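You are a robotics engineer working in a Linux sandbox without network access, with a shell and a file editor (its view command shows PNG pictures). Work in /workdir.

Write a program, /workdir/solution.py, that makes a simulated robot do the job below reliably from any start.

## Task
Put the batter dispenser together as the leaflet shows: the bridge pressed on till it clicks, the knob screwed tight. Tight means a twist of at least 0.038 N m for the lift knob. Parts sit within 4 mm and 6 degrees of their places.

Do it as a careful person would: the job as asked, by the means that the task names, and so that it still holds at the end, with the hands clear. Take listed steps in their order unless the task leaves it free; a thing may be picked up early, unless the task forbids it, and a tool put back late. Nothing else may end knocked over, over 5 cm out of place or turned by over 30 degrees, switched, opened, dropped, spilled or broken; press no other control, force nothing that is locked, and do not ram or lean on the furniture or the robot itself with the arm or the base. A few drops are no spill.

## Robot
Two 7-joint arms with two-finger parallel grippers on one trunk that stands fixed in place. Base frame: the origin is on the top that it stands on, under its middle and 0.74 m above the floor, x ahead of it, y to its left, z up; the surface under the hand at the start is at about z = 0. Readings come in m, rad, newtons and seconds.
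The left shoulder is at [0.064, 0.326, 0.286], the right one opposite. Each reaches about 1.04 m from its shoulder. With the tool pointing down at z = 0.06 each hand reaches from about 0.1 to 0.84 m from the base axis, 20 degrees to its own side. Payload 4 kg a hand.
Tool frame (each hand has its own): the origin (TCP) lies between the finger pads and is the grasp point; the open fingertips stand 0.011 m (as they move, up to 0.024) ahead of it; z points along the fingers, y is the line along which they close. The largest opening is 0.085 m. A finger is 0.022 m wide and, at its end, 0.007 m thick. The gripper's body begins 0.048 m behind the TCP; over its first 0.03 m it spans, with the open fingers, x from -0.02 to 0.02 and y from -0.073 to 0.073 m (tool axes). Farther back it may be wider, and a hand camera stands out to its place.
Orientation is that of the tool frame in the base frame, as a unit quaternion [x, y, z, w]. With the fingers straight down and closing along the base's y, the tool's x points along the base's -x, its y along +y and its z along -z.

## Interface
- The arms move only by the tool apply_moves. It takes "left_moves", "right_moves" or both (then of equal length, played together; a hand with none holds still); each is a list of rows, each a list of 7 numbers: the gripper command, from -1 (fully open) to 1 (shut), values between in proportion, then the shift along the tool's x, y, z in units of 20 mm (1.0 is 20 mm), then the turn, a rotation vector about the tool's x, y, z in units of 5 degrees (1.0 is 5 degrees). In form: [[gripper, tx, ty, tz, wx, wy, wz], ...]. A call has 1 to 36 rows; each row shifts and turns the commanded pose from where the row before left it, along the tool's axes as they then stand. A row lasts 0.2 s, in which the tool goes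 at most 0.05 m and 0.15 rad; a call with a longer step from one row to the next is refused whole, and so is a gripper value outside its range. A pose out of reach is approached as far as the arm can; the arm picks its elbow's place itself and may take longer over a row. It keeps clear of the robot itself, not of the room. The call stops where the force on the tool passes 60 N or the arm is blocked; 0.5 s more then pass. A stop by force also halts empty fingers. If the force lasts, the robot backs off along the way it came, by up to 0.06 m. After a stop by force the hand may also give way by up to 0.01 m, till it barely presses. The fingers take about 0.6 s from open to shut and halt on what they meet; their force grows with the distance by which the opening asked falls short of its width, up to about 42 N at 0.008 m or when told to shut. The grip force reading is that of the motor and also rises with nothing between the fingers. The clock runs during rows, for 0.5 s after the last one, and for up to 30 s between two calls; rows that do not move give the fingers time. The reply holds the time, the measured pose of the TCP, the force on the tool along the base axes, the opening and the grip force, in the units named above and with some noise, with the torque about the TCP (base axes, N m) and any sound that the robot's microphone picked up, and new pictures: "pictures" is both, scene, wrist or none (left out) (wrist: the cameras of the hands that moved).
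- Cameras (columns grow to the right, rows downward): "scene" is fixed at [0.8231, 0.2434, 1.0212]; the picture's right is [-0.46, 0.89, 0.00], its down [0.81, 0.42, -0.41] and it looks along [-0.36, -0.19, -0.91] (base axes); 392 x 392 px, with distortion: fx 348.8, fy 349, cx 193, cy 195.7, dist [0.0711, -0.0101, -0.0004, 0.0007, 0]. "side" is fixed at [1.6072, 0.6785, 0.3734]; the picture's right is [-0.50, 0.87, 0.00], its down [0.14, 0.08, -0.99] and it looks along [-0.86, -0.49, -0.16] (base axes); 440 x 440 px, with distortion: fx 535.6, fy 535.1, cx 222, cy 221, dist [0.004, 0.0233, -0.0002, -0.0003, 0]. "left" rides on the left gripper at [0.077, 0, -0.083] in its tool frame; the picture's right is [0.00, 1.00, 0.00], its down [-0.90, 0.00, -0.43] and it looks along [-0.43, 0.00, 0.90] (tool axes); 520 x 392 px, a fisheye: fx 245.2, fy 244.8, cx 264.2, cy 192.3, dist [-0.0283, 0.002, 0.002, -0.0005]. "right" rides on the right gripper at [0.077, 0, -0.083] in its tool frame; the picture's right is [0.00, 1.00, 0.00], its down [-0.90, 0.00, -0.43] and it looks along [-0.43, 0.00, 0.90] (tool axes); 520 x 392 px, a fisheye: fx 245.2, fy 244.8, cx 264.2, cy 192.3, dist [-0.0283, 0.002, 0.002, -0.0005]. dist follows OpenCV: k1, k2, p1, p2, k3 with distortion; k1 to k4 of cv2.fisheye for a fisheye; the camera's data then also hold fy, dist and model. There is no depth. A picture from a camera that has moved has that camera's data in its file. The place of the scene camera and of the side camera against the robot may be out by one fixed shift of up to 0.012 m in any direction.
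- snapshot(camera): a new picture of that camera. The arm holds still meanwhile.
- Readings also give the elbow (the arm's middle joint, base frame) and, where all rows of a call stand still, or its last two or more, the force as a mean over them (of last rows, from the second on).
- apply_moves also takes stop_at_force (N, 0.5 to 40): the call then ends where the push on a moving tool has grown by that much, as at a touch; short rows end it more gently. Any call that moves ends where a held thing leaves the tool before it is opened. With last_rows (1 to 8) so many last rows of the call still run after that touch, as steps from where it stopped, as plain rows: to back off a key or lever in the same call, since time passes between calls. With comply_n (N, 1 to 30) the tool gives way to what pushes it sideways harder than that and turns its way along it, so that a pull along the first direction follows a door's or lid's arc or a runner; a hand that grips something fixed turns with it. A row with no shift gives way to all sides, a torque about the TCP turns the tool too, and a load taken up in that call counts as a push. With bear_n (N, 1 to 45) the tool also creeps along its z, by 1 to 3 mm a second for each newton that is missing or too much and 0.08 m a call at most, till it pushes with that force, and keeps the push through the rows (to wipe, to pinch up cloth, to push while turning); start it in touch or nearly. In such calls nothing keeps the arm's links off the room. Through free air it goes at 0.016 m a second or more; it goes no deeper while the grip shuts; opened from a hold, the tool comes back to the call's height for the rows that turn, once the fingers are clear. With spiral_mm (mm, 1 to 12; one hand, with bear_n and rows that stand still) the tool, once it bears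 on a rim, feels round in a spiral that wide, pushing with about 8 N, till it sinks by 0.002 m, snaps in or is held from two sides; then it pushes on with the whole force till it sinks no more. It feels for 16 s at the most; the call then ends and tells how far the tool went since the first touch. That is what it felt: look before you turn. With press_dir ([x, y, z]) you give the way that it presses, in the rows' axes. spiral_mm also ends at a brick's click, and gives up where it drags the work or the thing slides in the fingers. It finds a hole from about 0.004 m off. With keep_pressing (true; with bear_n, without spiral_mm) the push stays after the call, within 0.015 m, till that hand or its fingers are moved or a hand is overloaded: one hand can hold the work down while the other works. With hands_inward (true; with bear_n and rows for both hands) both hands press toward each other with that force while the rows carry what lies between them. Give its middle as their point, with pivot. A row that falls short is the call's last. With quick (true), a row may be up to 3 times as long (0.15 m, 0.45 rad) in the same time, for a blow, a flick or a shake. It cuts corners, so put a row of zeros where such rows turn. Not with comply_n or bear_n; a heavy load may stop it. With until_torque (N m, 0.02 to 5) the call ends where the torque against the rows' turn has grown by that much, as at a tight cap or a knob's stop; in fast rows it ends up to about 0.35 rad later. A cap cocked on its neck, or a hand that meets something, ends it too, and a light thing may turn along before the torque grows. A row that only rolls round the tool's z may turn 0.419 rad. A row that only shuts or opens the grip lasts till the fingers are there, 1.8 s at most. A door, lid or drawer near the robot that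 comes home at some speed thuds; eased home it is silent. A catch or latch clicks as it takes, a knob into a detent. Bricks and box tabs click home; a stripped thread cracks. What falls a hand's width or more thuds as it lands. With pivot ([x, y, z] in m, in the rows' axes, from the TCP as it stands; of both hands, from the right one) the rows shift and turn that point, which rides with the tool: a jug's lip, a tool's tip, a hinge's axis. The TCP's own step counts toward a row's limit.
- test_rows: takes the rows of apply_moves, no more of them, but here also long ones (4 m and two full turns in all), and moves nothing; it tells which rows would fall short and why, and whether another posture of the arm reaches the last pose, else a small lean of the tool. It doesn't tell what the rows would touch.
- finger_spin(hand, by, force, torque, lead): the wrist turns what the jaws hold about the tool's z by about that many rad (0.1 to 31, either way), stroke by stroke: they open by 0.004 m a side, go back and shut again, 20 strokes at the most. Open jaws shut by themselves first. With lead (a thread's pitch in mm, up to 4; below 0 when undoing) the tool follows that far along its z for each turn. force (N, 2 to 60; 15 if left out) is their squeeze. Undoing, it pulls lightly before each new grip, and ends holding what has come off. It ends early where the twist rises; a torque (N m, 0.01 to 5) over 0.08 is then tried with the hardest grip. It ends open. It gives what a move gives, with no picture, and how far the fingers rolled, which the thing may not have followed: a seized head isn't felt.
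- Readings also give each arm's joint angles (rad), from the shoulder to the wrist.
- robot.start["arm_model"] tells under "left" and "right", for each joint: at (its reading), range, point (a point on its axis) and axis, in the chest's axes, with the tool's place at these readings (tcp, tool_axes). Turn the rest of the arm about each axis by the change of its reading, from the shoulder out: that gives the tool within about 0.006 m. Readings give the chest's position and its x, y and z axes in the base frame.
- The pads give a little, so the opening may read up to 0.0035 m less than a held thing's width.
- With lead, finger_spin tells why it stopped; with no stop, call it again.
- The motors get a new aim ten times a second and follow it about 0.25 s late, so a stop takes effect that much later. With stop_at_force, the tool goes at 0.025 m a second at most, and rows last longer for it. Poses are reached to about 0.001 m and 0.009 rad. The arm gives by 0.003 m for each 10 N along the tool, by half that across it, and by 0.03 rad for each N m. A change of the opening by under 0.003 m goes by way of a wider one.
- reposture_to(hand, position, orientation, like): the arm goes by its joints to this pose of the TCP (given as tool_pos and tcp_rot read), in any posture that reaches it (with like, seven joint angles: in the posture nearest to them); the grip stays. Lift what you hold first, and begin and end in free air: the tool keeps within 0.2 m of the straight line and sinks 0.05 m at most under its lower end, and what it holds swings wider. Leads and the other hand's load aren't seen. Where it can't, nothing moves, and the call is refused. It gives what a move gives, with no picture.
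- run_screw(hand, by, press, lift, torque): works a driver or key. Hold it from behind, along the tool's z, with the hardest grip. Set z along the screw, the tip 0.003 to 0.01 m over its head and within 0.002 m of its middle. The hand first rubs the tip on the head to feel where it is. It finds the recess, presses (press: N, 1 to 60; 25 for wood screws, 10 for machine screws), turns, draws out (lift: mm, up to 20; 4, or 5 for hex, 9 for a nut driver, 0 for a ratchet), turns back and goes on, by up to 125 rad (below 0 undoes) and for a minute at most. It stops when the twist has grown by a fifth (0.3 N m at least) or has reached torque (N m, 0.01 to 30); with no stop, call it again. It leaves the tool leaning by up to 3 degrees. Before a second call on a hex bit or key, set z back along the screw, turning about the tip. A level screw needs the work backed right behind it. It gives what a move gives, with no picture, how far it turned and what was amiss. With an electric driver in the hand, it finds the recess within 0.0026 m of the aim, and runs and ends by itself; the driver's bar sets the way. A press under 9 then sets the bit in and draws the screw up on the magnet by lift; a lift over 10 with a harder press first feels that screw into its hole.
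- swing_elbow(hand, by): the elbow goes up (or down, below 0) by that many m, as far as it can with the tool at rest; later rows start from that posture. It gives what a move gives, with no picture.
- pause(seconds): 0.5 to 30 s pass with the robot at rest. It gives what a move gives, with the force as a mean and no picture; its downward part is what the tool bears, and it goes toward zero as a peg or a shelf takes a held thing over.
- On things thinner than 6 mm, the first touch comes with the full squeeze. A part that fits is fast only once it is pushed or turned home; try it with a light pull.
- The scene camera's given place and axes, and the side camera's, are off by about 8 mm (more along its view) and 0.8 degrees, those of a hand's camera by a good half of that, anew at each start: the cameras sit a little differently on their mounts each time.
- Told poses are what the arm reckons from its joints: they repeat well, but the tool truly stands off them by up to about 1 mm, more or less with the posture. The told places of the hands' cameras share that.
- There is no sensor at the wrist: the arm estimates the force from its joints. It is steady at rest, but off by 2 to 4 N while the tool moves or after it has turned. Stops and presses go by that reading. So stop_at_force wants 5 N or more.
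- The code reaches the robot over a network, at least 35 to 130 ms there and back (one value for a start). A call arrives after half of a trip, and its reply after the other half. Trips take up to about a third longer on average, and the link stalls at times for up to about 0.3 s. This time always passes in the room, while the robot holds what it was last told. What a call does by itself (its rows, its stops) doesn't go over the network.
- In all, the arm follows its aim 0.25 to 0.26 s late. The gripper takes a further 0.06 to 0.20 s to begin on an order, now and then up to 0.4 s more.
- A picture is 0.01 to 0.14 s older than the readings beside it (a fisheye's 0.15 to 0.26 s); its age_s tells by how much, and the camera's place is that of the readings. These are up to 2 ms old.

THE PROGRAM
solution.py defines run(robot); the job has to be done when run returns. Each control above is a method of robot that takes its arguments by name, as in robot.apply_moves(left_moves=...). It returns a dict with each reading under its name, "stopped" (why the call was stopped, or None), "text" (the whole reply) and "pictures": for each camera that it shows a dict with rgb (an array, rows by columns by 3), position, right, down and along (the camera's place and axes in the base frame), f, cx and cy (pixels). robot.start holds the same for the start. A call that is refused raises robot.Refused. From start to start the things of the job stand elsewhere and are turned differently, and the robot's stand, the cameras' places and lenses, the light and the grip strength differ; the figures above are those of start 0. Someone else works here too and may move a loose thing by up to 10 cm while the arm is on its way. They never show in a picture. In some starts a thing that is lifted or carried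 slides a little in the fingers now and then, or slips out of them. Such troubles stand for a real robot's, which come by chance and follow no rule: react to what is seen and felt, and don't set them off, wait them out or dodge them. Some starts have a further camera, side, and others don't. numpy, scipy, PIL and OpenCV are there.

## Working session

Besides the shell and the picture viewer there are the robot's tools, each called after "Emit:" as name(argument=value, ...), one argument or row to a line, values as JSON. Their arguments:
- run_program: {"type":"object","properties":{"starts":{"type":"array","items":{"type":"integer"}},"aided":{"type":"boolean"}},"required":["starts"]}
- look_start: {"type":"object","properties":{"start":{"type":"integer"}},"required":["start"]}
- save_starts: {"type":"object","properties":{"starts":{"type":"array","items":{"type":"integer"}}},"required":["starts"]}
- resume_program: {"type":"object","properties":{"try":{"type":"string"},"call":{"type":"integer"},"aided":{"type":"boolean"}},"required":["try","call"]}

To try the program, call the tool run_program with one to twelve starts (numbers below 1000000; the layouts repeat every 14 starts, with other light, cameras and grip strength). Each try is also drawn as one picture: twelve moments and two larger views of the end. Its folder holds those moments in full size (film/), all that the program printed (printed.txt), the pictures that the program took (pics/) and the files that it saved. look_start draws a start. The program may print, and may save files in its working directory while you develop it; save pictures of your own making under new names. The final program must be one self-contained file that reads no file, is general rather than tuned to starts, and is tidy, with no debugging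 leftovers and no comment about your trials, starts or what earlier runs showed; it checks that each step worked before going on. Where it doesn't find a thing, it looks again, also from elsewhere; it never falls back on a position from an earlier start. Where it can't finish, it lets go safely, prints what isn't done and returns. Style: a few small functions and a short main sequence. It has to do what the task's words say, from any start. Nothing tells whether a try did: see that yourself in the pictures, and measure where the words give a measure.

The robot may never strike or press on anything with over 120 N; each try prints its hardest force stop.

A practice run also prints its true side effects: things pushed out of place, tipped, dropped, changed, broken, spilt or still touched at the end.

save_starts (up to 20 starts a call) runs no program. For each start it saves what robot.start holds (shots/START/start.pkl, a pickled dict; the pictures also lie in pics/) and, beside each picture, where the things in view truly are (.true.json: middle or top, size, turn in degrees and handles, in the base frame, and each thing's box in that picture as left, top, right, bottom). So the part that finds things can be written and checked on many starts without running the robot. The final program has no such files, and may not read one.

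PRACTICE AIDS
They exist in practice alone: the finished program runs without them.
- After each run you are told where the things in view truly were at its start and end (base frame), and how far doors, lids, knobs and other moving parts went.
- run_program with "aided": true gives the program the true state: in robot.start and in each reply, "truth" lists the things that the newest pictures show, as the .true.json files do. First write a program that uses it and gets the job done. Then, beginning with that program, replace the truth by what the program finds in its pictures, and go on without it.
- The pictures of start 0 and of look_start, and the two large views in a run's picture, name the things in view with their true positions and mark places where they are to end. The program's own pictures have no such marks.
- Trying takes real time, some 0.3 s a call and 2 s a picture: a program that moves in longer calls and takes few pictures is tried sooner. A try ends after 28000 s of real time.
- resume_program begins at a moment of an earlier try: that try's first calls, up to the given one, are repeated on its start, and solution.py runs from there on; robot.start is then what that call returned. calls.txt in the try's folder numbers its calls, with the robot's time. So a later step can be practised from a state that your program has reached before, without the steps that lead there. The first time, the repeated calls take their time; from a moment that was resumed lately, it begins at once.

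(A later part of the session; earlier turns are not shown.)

```bash
cd /workdir; dev/dv 022_start2 200 | grep -v -e '^stock' -e '^calib' -e TOUCH | head -60 | cut -c1-200; cat dev/t16.py; grep -h 'pressed' runs/*/dev.txt | head -5 | cut -c1-200;  grep -h -i -e 'spiral' -e 'first touch' -e 'sank' runs/*/dev.txt | head -8 | cut -c1-260
```

```text
plan bridge right cost 1.0 tilt 0
locate bridge #61 v0 0.93 err(1.3 -1.3 -0.0 -0.4d) tilt 0.0/0
locate bridge #64 v1 0.93 err(1.1 -1.2 -0.0 -0.4d) tilt 0.0/0
gripped bridge #69 184s r [0.5518 0.1309 0.029 ] F [0.2 0.5 1. ] M -0.080 w 0.0208 38.7 true [0.552, 0.131, 0.014] [0.0, 0.027] 51.0 0
   #75 195s apply_moves gripped bridge heard: thud
DROP bridge [0.68 0.2 ] {'name': 'guide bridge', 'centre': [0.529, 0.065, 0.014], 'size': [0.111, 0.021, 0.027], 'yaw': -8.0, 'tilt': 0, 'foot_top_z': [0.0, 0.027]}
   later {'name': 'guide bridge', 'centre': [0.529, 0.065, 0.014], 'size': [0.111, 0.021, 0.027], 'yaw': -8.0, 'tilt': 0, 'foot_top_z': [0.0, 0.027]}
plan cup right cost 0.5 tilt 0
locate cup #94 v4 0.93 err(1.2 -2.4 0.0) tilt 0.0/0
locate cup #97 v5 0.84 err(1.1 -1.9 0.0) tilt 0.0/0
gripped cup #102 255s r [0.397  0.1092 0.0321] F [-0.5  0.1 -0.5] M -0.070 w 0.0504 38.7 true [0.396, 0.11, 0.015] [0.0, 0.03] -114.0 0
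   #108 265s apply_moves gripped cup heard: thud
DROP cup [0.66 0.02] {'name': 'drip cup', 'centre': [0.545, -0.094, 0.015], 'size': [0.05, 0.05, 0.03], 'yaw': -96.0, 'tilt': 0, 'foot_top_z': [0.0, 0.03]}
   later {'name': 'drip cup', 'centre': [0.545, -0.094, 0.015], 'size': [0.05, 0.05, 0.03], 'yaw': -96.0, 'tilt': 0, 'foot_top_z': [0.0, 0.03]}
plan hoop right cost 0.0 tilt 0
locate hoop #127 v8 0.90 err(1.2 -1.1 0.0 0.3d) tilt 0.0/0
locate hoop #130 v9 0.88 err(1.1 -1.6 0.0 0.2d) tilt 0.0/0
gripped hoop #135 326s r [ 0.4976 -0.0409  0.0355] F [-0.7 -0.4  2.7] M -0.020 w 0.028 38.8 true [0.44, -0.066, 0.017] [0.0, 0.034] -65.0 0
   #141 338s apply_moves gripped hoop heard: thud
DROP hoop [ 0.44 -0.06] {'name': 'hoop bracket', 'centre': [0.433, -0.066, 0.017], 'size': [0.118, 0.153, 0.034], 'yaw': -2.0, 'tilt': 0, 'foot_top_z': [0.0, 0.034]}
   later {'name': 'hoop bracket', 'centre': [0.433, -0.066, 0.017], 'size': [0.118, 0.153, 0.034], 'yaw': -2.0, 'tilt': 0, 'foot_top_z': [0.0, 0.034]}
plan hopper right cost 5.4 tilt 30
locate hopper #160 v12 0.88 err(1.7 -1.2 -0.4) tilt 0.0/0
locate hopper #163 v13 0.87 err(1.8 -1.2 -0.0) tilt 0.0/0
gripped hopper #168 392s r [ 0.8009 -0.0345  0.1376] F [0.5 0.5 0.3] M -0.060 w 0.0052 37.4 true [0.831, -0.072, 0.07] [0.009, 0.131] -150.0 1
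   #174 407s apply_moves gripped hopper heard: thud
DROP hopper [0.42 0.24] {'name': 'batter hopper', 'centre': [0.393, 0.14, 0.035], 'size': [0.114, 0.114, 0.12], 'yaw': 178.0, 'tilt': 63, 'foot_top_z': [-0.043, 0.113]}
   later {'name': 'batter hopper', 'centre': [0.393, 0.14, 0.035], 'size': [0.114, 0.114, 0.12], 'yaw': 178.0, 'tilt': 63, 'foot_top_z': [-0.043, 0.113]}
plan rod right cost 0.8 tilt 0
locate block #193 v16 0.90 err(0.1 -0.4 0.0 0.4d) tilt 0.0/0
locate block #196 v17 0.91 err(0.4 -0.5 0.0 0.3d) tilt 0.0/0
gripped rod #201 458s r [ 0.1737 -0.0983  0.1621] F [0.4 1.2 1. ] M -0.050 w 0.006 36.9 true [0.174, -0.098, 0.096] [0.008, 0.184] -170.0 0
   #207 473s apply_moves gripped rod the right upper arm leant on something, up to 52 N | heard: thud | hardest press of base, trunk or arm so far: 52 N
   #208 478s pause gripped rod hardest press of base, trunk or arm so far: 52 N
   #209 481s reposture_to gripped rod hardest press of base, trunk or arm so far: 52 N
DROP rod [ 0.3 -0.2] {'name': 'valve rod', 'centre': [0.376, -0.132, 0.012], 'size': [0.022, 0.022, 0.176], 'yaw': 130.0, 'tilt': 89, 'foot_top_z': [-0.003, 0.026]}
   #211 486s reposture_to dropped rod hardest press of base, trunk or arm so far: 52 N
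   #212 491s apply_moves dropped rod hardest press of base, trunk or arm so far: 52 N
   #213 492s pause dropped rod hardest press of base, trunk or arm so far: 52 N
   #215 494s apply_moves dropped rod hardest press of base, trunk or arm so far: 52 N
   #216 499s reposture_to dropped rod hardest press of base, trunk or arm so far: 52 N
   #217 504s apply_moves dropped rod hardest press of base, trunk or arm so far: 52 N
   #218 506s pause dropped rod hardest press of base, trunk or arm so far: 52 N
   later {'name': 'valve rod', 'centre': [0.376, -0.132, 0.012], 'size': [0.022, 0.022, 0.176], 'yaw': 130.0, 'tilt': 89, 'foot_top_z': [-0.003, 0.026]}
   #220 507s apply_moves dropped rod hardest press of base, trunk or arm so far: 52 N
plan spring left cost 2.2 tilt 0
   #221 511s reposture_to plan spring hardest press of base, trunk or arm so far: 52 N
   #222 512s apply_moves plan spring hardest press of base, trunk or arm so far: 52 N
   #223 518s reposture_to plan spring hardest press of base, trunk or arm so far: 52 N
   #224 524s apply_moves plan spring hardest press of base, trunk or arm so far: 52 N
   #225 525s apply_moves plan spring hardest press of base, trunk or arm so far: 52 N
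   #226 526s pause plan spring hardest press of base, trunk or arm so far: 52 N
locate block #227 v20 0.88 err(-0.9 -0.1 0.0 -0.0d) tilt 0.0/0
   #228 528s apply_moves locate block hardest press of base, trunk or arm so far: 52 N
   #229 530s pause locate block hardest press of base, trunk or arm so far: 52 N
locate block #230 v21 0.91 err(-0.9 -0.2 0.0 0.0d) tilt 0.0/0
   #231 531s apply_moves locate block hardest press of base, trunk or arm so far: 52 N
   #232 534s apply_moves locate block hardest press of base, trunk or arm so far: 52 N
   #233 534s apply_moves locate block hardest press of base, trunk or arm so far: 52 N
   #234 535s apply_moves locate block hardest press of base, trunk or arm so far: 52 N
from off import *
run='022_start2'; hands,V=load(run); b=state('017_start2','cup')
for h,g in zip(b.hands,(hands['left'],hands['right'])): g.mount=h.mount
b.fallen=set(PARTS.values()); ims=[]
def e(T,t,p):
    top=p.edges()[:,0,2].max(); c=carry(T,Z*top/2); return 'd %s lean %.0f/%s'%((1000*(c-t['centre'])).round(0),np.degrees(lean(T)),t['tilt'])
for p in (BRIDGE,CUP,HOOP,HOPPER,ROD,SPRING):
    vs=[v for v in V if v.tag=='dropped '+p.name]; t=vs[-1].truth[p.name]; t0=time.time()
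    T,q=b.search(p,vs,np.array(t['centre'])+[.05,-.04,0],.2); t1=time.time()
    last=pose(np.array(t['centre'])+[.01,.01,.2],Z*np.radians(t['yaw']+5))
    N,r=b.search_near(p,vs,[pose([*last[:2,3],z],Z*heading(last)) for z in (0,.012,.026)]); t2=time.time()
    S,s=b.search(p,V[-8:])
    print(p.name,'far %.2f'%q,e(T,t,p),'| near %.2f'%r,e(N,t,p),'| survey %.2f'%s,e(S,t,p),'%.0f %.0f %.0f s'%(t1-t0,t2-t1,time.time()-t2),flush=True)
    ims+=[overlay(v,[(p,I4)],T,size=300) for v in vs]
show(ims,4)
pressed bridge #290 641s r [ 0.5307 -0.0889  0.1931] F [1.2 0.1 3.1] M 0.200 w 0.0208 26.9 true [0.531, -0.09, 0.177] [0.164, 0.191] 99.0 1
   #158 393s apply_moves refine hoop the right tool went since the first touch: [0.0005, 0.0031, -0.0015] | stops so far: 1
   #160 400s apply_moves felt hopper the right tool went since the first touch: [-0.0013, -0.0026, 0.0007] | stops so far: 1 | stopped in row 8 (right hand): it sank and bears again, or is held from two sides; the commanded pose is now the measured one
   #162 419s apply_moves felt hopper the right tool went since the first touch: [0.0017, 0.0049, 0.0002] | stops so far: 1
   #282 585s apply_moves stuck bridge the left tool went since the first touch: [0.0001, 0.0009, -0.0009] | heard: snap | stopped in row 8 (left hand): it sank and bears again, or is held from two sides; the commanded pose is now the measured one
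   #249 553s apply_moves stuck spring the left tool went since the first touch: [-0.0019, -0.0008, -0.0002]
   #251 572s apply_moves stuck spring the left tool went since the first touch: [0.0006, 0.0026, -0.0003]
   #253 591s apply_moves stuck spring the left tool went since the first touch: [-0.0026, -0.0043, -0.0002]
   #268 626s apply_moves stuck spring the left tool went since the first touch: [-0.0003, -0.0019, -0.0001]
```

```bash
cd /workdir/dev; wc -l p1.py p2.py p3.py tail.py; cat p1.py
```

```text
  377 p1.py
  191 p2.py
  595 p3.py
   95 tail.py
 1258 total
"""Puts the batter dispenser together, guided by the two hand cameras."""
from contextlib import suppress
from dataclasses import dataclass, field

import cv2
import numpy as np
from numpy.linalg import inv, norm
from scipy.spatial import Delaunay, cKDTree
from scipy.spatial.transform import Rotation

X, Y, Z = np.eye(3)
ROUND = np.arange(24) * np.pi / 12


class Trouble(Exception):
    """A step did not work out, and may be tried again."""


class Failure(Exception):
    """The job cannot go on."""


# ---------------------------------------------------------------- geometry

def pose(position=(0, 0, 0), rotation=(0, 0, 0)):
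    T = np.eye(4)
    T[:3, :3] = Rotation.from_rotvec(rotation).as_matrix()
    T[:3, 3] = position
    return T


def turn(T):
    return Rotation.from_matrix(T[:3, :3]).as_rotvec()


def spin(angle):
    c, s = np.cos(angle), np.sin(angle)
    return np.array([[c, -s, 0, 0], [s, c, 0, 0], [0, 0, 1, 0], [0, 0, 0, 1]])


def pitch(angle):
    c, s = np.cos(angle), np.sin(angle)
    return np.array([[c, 0, s, 0], [0, 1, 0, 0], [-s, 0, c, 0], [0, 0, 0, 1]])


def lifted(T, height):
    return pose(Z * height) @ T


def backed(T, distance):
    return T @ pose(-Z * distance)


def carry(T, points):
    return points @ T[:3, :3].T + T[:3, 3]


def heading(T):
    return np.arctan2(T[1, 0] - T[0, 1], T[0, 0] + T[1, 1])


def lean(T):
    return np.arccos(np.clip(T[2, 2], -1, 1))


def unit(v):
    return v / (norm(v, axis=-1, keepdims=True) + 1e-12)


def tool(position, yaw, tilt=0.0):
    """Fingers down with the camera toward yaw; tilt swings them toward the camera's side."""
    return pose(position, Z * yaw) @ np.diag([1, -1, -1, 1]) @ pitch(tilt)


def pads(position, yaw, tilt=0.0):
    """The tool pose that has the middle of the finger pads at this position."""
    return tool(position, yaw, tilt) @ pose(-0.012 * Z)


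def overhang(tilt):
    """How far the fingers reach down below the middle of their pads."""
    return 0.012 * np.cos(tilt) + 0.011 * abs(np.sin(tilt))


def lying(height, degrees):
    return pose(Z * height) @ pitch(np.radians(degrees))


# ------------------------------------------------------------------- parts
# An edge is sampled as rows of: point, direction, and the normals of its two faces.

def line(p, q, first, second, step=0.006):
    p, q = np.array(p, float), np.array(q, float)
    n = max(3, int(norm(q - p) / step))
    points = p + np.outer((np.arange(n) + 1) / (n + 1), q - p)
    return np.stack(np.broadcast_arrays(points, unit(q - p), first, second), 1)


def circle(radius, z, side=1, face=1):
    n = int(np.clip(radius * 1600, 20, 56))
    a = np.arange(n) * 2 * np.pi / n
    out = np.c_[np.cos(a), np.sin(a), np.zeros(n)]
    return np.stack(np.broadcast_arrays(out * radius + Z * z, np.cross(Z, out), out * side, Z * face), 1)


def frame(hx, hy, z, y=0.0, side=1, face=1):
    half, middle = np.array([hx, hy, 0]), np.array([0, y, z])
    return np.concatenate([line(middle + (out - np.cross(Z, out)) * half, middle + (out + np.cross(Z, out)) * half,
                                out * side, Z * face, min(0.006, max(hx, hy) / 4.6)) for out in (X, Y, -X, -Y)])


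def box(hx, hy, low, high, y=0.0):
    corners = [line([i * hx, y + j * hy, low], [i * hx, y + j * hy, high], i * X, j * Y)
               for i in (-1, 1) for j in (-1, 1) if high - low > 0.015]
    return np.concatenate([frame(hx, hy, high, y), frame(hx, hy, low, y, face=-1), *corners])


def flanks(radius, low, high, eye):
    """The two outline edges of an upright cylinder as seen from eye."""
    toward = unit(eye * [1, 1, 0])
    away = np.arccos(min(1, radius / np.hypot(*eye[:2])))
    outs = [spin(a)[:3, :3] @ toward * radius for a in (-away, away)]
    return np.concatenate([line(out + Z * low, out + Z * high, toward, toward, 0.003) for out in outs])


@dataclass(eq=False, repr=False)
class Part:
    """A thing's shape and handling, in its own frame: origin under its axis, z up."""
    name: str
    lines: list
    tubes: list = field(default_factory=list)   # radius, low, high
    mouth: tuple = (0.0, -1.0)                  # radius and height of the opening of a vessel
    thin: bool = False                          # whether it hides no more of the table than its edges do
    rests: tuple = (lying(0, 0),)               # the ways it can lie on the table, most upright first
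    aliases: tuple = ()                         # other poses that have much the same outline
    spins: object = (0.0,)                      # turns that leave it looking the same
    grips: list = field(default_factory=list)   # y, lowest fingertip height, yaw of the hand
    tilts: tuple = (0, 15, 30, 45)
    waist: float = 0.0                          # height at which it is taken once it has tipped over
    width: float = 0.0
    pull: float = 0.02                          # how far it must rise to come free where it lies
    seat: float = 0.0                           # height of its foot in the finished dispenser

    def edges(self, eye=(0.3, 0, 0.3)):
        return np.concatenate(self.lines + [flanks(*tube, np.array(eye)) for tube in self.tubes])

    def shows(self, edges, eye):
        """Which of the edge samples can be seen from eye."""
        points, sight = edges[:, 0], unit(eye - edges[:, 0])

        def passes(radius, z):
            crossing = points + sight * ((z - points[:, 2]) / np.maximum(sight[:, 2], 1e-3))[:, None]
            return np.hypot(*crossing.T[:2]) < radius

        hidden = (points[:, 2] < self.mouth[1]) & (passes(*self.mouth) != (np.hypot(*points.T[:2]) < self.mouth[0]))
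        for radius, low, _ in self.tubes:
            hidden |= (points[:, 2] < low) & passes(radius, low)
        return (np.einsum("nij,nj->ni", edges[:, 2:], sight).max(1) > 0.03) & ~hidden

    def hides(self, T, grid):
        """Which points of a level grid the part hides from above."""
        points = carry(T, self.edges()[:, 0])[:, :2]
        if self.thin:
            return cKDTree(points).query(grid[..., :2], distance_upper_bound=0.01)[0] < 0.0035
        return Delaunay(np.r_[points, [T[:2, 3]]]).find_simplex(grid[..., :2]) >= 0

    def alike(self, T):
        return [T @ spin(angle) for angle in self.spins]

    def holds(self, T):
        """Tool poses, in its own frame, by which the part can be taken where it stands or lies."""
        if lean(T) < 0.7:
            return [pads([0, y, low + overhang(t)], yaw, t) for y, low, yaw in self.grips for t in np.radians(self.tilts)]
        rest = pose(Z * T[2, 3]) @ pitch(lean(T))
        return [inv(rest) @ pads([x, y, max(z, 0.001 + overhang(t))], yaw, t)
                for x, y, z in carry(rest, np.array([[0, grip[0], self.waist] for grip in self.grips]))
                for yaw in (0, np.pi) for t in np.radians((-35, -20, 0, 20, 45, 55))]


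POST = 0.080
STAND = Part("stand",
             [box(0.070, 0.085, 0.001, 0.010, 0.015), circle(0.0309, 0.016), circle(0.0253, 0.016, -1),
              box(0.0117, 0.0117, 0.012, 0.140, POST), frame(0.0052, 0.0052, 0.1785, POST)],
             aliases=tuple(pose(Y * 0.015, Z * angle) @ pose(Y * -0.015) for angle in ROUND[6::6]))
BLOCK = Part("block", [box(0.0649, 0.0298, 0, 0.026)], aliases=(spin(np.pi),))
CUP = Part("cup", [circle(0.0247, 0.030), circle(0.0247, 0, face=-1), circle(0.0238, 0.001, -1)], [(0.0247, 0, 0.030)],
           mouth=(0.0243, 0.030), rests=(lying(0, 0), lying(0.0247, 90), lying(0.030, 180)),
           spins=ROUND, grips=[(0, 0.008, 0)], waist=0.019, width=0.050, seat=0.012)
HOOP = Part("hoop",
            [circle(0.059, 0.010), circle(0.051, 0.010, -1), circle(0.059, 0.002, face=-1), circle(0.051, 0.002, -1, -1),
             box(0.014, 0.014, 0, 0.034, POST), frame(0.0074, 0.0074, 0.034, POST, -1)],
            thin=True, aliases=tuple(map(spin, (-0.4, -0.2, 0.2, 0.4))),
            grips=[(POST, 0.011, yaw) for yaw in ROUND[::6]], width=0.028, seat=0.140)
HOPPER = Part("hopper", [circle(0.051, 0.120), circle(0.049, 0.120, -1), circle(0.0576, 0.097),
                         circle(0.013, 0.0205), circle(0.0055, 0.0205, -1)],
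              mouth=(0.050, 0.120), rests=(lying(0, 0), lying(0.008, 63)), aliases=tuple(map(pose, 0.025 * np.array([X, Y, -X, -Y]))),
              spins=ROUND, grips=[(-0.050, 0.102, 0), (0.050, 0.102, 0)], tilts=(0, 15, 30, 45, 55),
              waist=0.117, width=0.005, pull=0.11, seat=0.053)
ROD = Part("rod", [circle(0.002, 0.176), circle(0.008, 0.078), circle(0.011, 0.019)],
           [(0.003, 0.038, 0.075), (0.003, 0.080, 0.175)],
           thin=True, rests=(lying(0.012, 93),),
           spins=ROUND, grips=[(0, 0.130, 0)], waist=0.145, width=0.006, pull=0.04, seat=0.057)
SPRING = Part("spring", [circle(0.006, 0.037), circle(0.006, 0, face=-1)], [(0.006, 0, 0.037)],
              rests=(lying(0, 0), lying(0.006, 90)),
              spins=ROUND, grips=[(0, 0.022, 0)], waist=0.026, width=0.012, pull=0.04, seat=0.135)
BRIDGE = Part("bridge", [frame(0.0557, 0.009, 0.016), circle(0.011, 0.027), circle(0.0033, 0.027, -1)], [(0.011, 0.016, 0.027)],
              spins=(0, np.pi), grips=[(0, 0.006, 0), (0, 0.0175, np.pi / 2)], width=0.021, seat=0.164)
KNOB = Part("knob", [circle(0.012, 0.028), circle(0.0147, 0.0244), circle(0.0147, 0.013, face=-1), circle(0.009, 0, face=-1)],
            [(0.0147, 0.013, 0.0244)], rests=(lying(0, 0), lying(0.0147, 90), lying(0.028, 180)),
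            spins=ROUND, grips=[(0, 0.010, 0)], waist=0.019, width=0.030, seat=0.225)
TIP = Part("rod's tip", [circle(0.0021, 0.176)], [(0.003, 0.138, 0.175)])
ORDER = (CUP, HOOP, HOPPER, ROD, SPRING, BRIDGE, KNOB)
ON_BLOCK = {KNOB: (0.042, 0, 0.026), SPRING: (0, 0, 0.026), ROD: (-0.042, 0, 0.008)}


# ------------------------------------------------------------------- robot

def beads(p, q, radius):
    """Spheres in a row, as x, y, z and radius."""
    n = int(norm(np.subtract(q, p)) / (0.8 * radius)) + 2
    return np.c_[np.linspace(p, q, n), np.full(n, radius)]


def gripper(opening):
    """Spheres that fill the hand, in the tool frame."""
    y = opening / 2 + 0.003
    return np.concatenate([
        *(beads([0, s * y, 0.013], [0, s * (y + 0.008), -0.025], 0.011) for s in (-1, 1)),
        beads([0, -0.045 - y / 6, -0.048], [0, 0.045 + y / 6, -0.048], 0.020), beads([0, -0.050, -0.080], [0, 0.050, -0.080], 0.022),
        beads([0, 0, -0.130], [0, 0, -0.310], 0.048), beads([0.085, 0, -0.100], [0.050, 0, -0.120], 0.025),
        beads([-0.045, 0, -0.100], [-0.040, 0, -0.110], 0.025), beads([0.060, -0.030, -0.150], [0.060, 0.030, -0.150], 0.018)])


TRUNK = np.concatenate([box(0.105, 0.026, 0.090, 0.120)[:, 0] - 0.015 * X, line([0.02, 0, 0.12], [-0.13, 0, 0.74], X, X)[:, 0],
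                        *(circle(0.055, z)[::2, 0] + [x, y, 0] for x, y, top in ((0, 0, 0.07), (0.06, 0.33, 0.3), (0.06, -0.33, 0.3))
                          for z in np.arange(0, top, 0.03))])
UPPER_ARM, FOREARM, WRIST = 0.4208, 0.3143, 0.3095


def joint_triple(T, weight):
    """The turns about z, y and z that give T: of the two sets, the one with the smaller (weighted) rolls."""
    return min(([np.arctan2(s * T[1, 2], s * T[0, 2]), s * lean(T), np.arctan2(s * T[2, 1], -s * T[2, 0])] for s in (1, -1)),
               key=lambda q: weight * abs(q[0]) + abs(q[2]))


class Hand:
    def __init__(self, robot, name):
        self.robot, self.name, self.reply = robot, name, robot.start
        self.side = 1 if name == "left" else -1
        self.shoulder = np.array([0.06, 0.33 * self.side, 0.2857])
        self.room = 0.345             # how far to its side no wall can be in the arm's way
        self.depth = 0.55             # and how far ahead
        self.command = -1.0
        self.mount = np.zeros(6)      # how the camera truly sits against its told place
        self.parked = False
        self.load = self.hold = None  # the part in the fingers, and the tool's pose in that part's frame
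        self.said = ""                # the replies since the part was taken

    def call(self, control, **arguments):
        """Gives the robot an order for this hand; tells why it was stopped, if it was."""
        self.reply = getattr(self.robot, control)(**arguments)
        self.said += self.reply["text"]
        if self.load and (self.read("grip_width") < 0.5 * self.load.width or "left the tool" in self.reply["text"]):
            part, self.load = self.load, None
            raise Trouble(f"the {part.name} slipped out")
        if "on something outside" in self.reply["text"]:
            raise Trouble(f"the {self.name} arm met something")
        return self.reply["stopped"]

    def read(self, key):
        return np.array(self.reply[f"{self.name}_{key}"])

    @property
    def pose(self):
        return pose(self.read("tool_pos"), Rotation.from_quat(self.read("tcp_rot")).as_rotvec())

    def posture(self, T):
        """Joint angles for a tool pose with the elbow up; for a level tool, as high as the room at its side allows."""
        w = T[:3, 3] - WRIST * T[:3, 2] - self.shoulder
        bend = np.arccos(np.clip((w @ w - UPPER_ARM ** 2 - FOREARM ** 2) / (2 * UPPER_ARM * FOREARM), -1, 1))
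        along = spin(np.arctan2(w[1], w[0])) @ pitch(np.arctan2(np.hypot(*w[:2]), w[2]))
        rise = pitch(-np.arctan2(FOREARM * np.sin(bend), UPPER_ARM + FOREARM * np.cos(bend)))
        for swivel in np.arange(0, 0.85, 0.05):
            upper = along @ spin(self.side * swivel) @ rise
            if T[2, 2] < -0.5 or self.side * (self.shoulder[1] + UPPER_ARM * upper[1, 2]) < self.room:
                break
        q = [*joint_triple(upper, 0.5), bend, *joint_triple(inv(upper @ pitch(bend)) @ T @ spin(np.pi), 1.5)]
        return q * np.array([-self.side, 1, self.side, 1, self.side, 1, self.side])

    def limbs(self, T):
        """Points along the arm, from the shoulder to the back of the hand."""
        q = self.posture(T)
        elbow = self.shoulder + UPPER_ARM * (spin(-self.side * q[0]) @ pitch(q[1]))[:3, 2]
        joints = np.array([self.shoulder, elbow, T[:3, 3] - WRIST * T[:3, 2], T[:3, 3] - 0.15 * T[:3, 2]])
        return np.linspace(joints[:-1], joints[1:], 8).reshape(-1, 3)

    def bulge(self, T):
        """How far the arm sticks out, ahead and sideways, beyond both the hand and the room that is known."""
        return (self.limbs(T)[:, :2] * [1, self.side]).max(0) - np.maximum([self.depth, self.room], T[:2, 3] * [1, self.side])

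    def strain(self, T):
        """Zero where the arm is at ease, large toward the ends of its joints and where it bulges."""
        q = abs(self.posture(T))
        over = [8 * (q[0] - 1.45), 0.7 - q[3], 2 * (q[3] - 2.25), q[4] - 2.5, 0.45 - q[5], 2 * (q[5] - 1.8),
                2 * (q[6] - 2.7), *(100 * self.bulge(T))]
        return 10 * np.maximum(over, 0).sum() + 100 * (not 0.15 < q[3] < 2.5)

    def within_reach(self, T):
        """The pose, moved level and leaned till the elbow is not straight, folded or bulging, nor the wrist overbent."""
        out = unit((T[:3, 3] - WRIST * T[:3, 2] - self.shoulder) * [1, 1, 0])
        for _ in range(60):
            _, shoulder, _, elbow, _, wrist, roll = self.posture(T)
            if not 0.45 < elbow < 2.4 or (shoulder < 0 and self.bulge(T)[1] > 0.005):
                T = pose(out * 0.01 * np.sign(elbow - 1)) @ T
            elif abs(wrist) > 1.96:
                T = T @ spin(-self.side * roll) @ pitch(0.03 * np.sign(wrist)) @ spin(self.side * roll)
            else:
                break
        return T

    def play(self, steps, **options):
        """Runs steps, each a pose relative to the last; tells why they were stopped, if they were."""
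        rows = [[self.command, *(T[:3, 3] / 0.02).tolist(), *(np.degrees(turn(T)) / 5).tolist()] for T in steps]
        for i in range(0, len(rows), 36):
            if self.call("apply_moves", **{f"{self.name}_moves": rows[i:i + 36]}, **options):
                break
        return self.reply["stopped"]

    def move(self, T, step=0.03, **options):
        """Goes straight to a pose, in steps of at most this length."""
        way = inv(self.pose) @ T
        n = int(max(norm(way[:3, 3]) / step, norm(turn(way)) / 0.13)) + 1
        path = [pose(way[:3, 3] * i / n, turn(way) * i / n) for i in range(n + 1)]
        return self.play([inv(a) @ b for a, b in zip(path, path[1:])], **options)

    def settle(self, T):
        """Takes out what is left of the way to a pose."""
        for _ in range(2):
            if norm((self.pose - T)[:3, 3]) > 0.0004:
                self.move(T)

    def grip(self, opening):
        self.command = float(np.clip(1 - 2 * opening / 0.085, -1, 1))
        self.play([pose()])
        return float(self.read("grip_width"))

    def swing(self, T, onward=None):
        """Goes by the joints to a pose in free air, in a posture that suits the onward pose; detours if refused."""
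        goal, ready = (T, T if onward is None else onward), tool([0.38, 0.27 * self.side, 0.50], 0)
        self.parked = False
        for route in ([goal], [(ready, ready), goal]):
            with suppress(self.robot.Refused):
                for U, suited in route:
                    self.call("reposture_to", hand=self.name, position=U[:3, 3].tolist(), like=self.posture(suited).tolist(),
                              orientation=Rotation.from_matrix(U[:3, :3]).as_quat().tolist())
                return
        raise Trouble(f"the {self.name} arm found no way")

    def rise(self, height):
        if self.pose[2, 3] < height - 0.01:
            self.move(self.within_reach(lifted(self.pose, height - self.pose[2, 3])))

    def travel(self, T, height=0.32):
        """Goes to a pose over everything that stands on the table."""
        self.rise(height)
        self.swing(self.within_reach(lifted(T, max(0, height - T[2, 3]))), T)
        return self.move(T, stop_at_force=12)

    def park(self):
        if not self.parked:
            self.rise(0.32)
            self.swing(tool([0.44, 0.30 * self.side, 0.88], 0, 1.2))
            self.parked = True

    def look(self):
        self.call("pause", seconds=0.5)
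        return View(self, self.robot.snapshot(camera=self.name)["pictures"][self.name])
```

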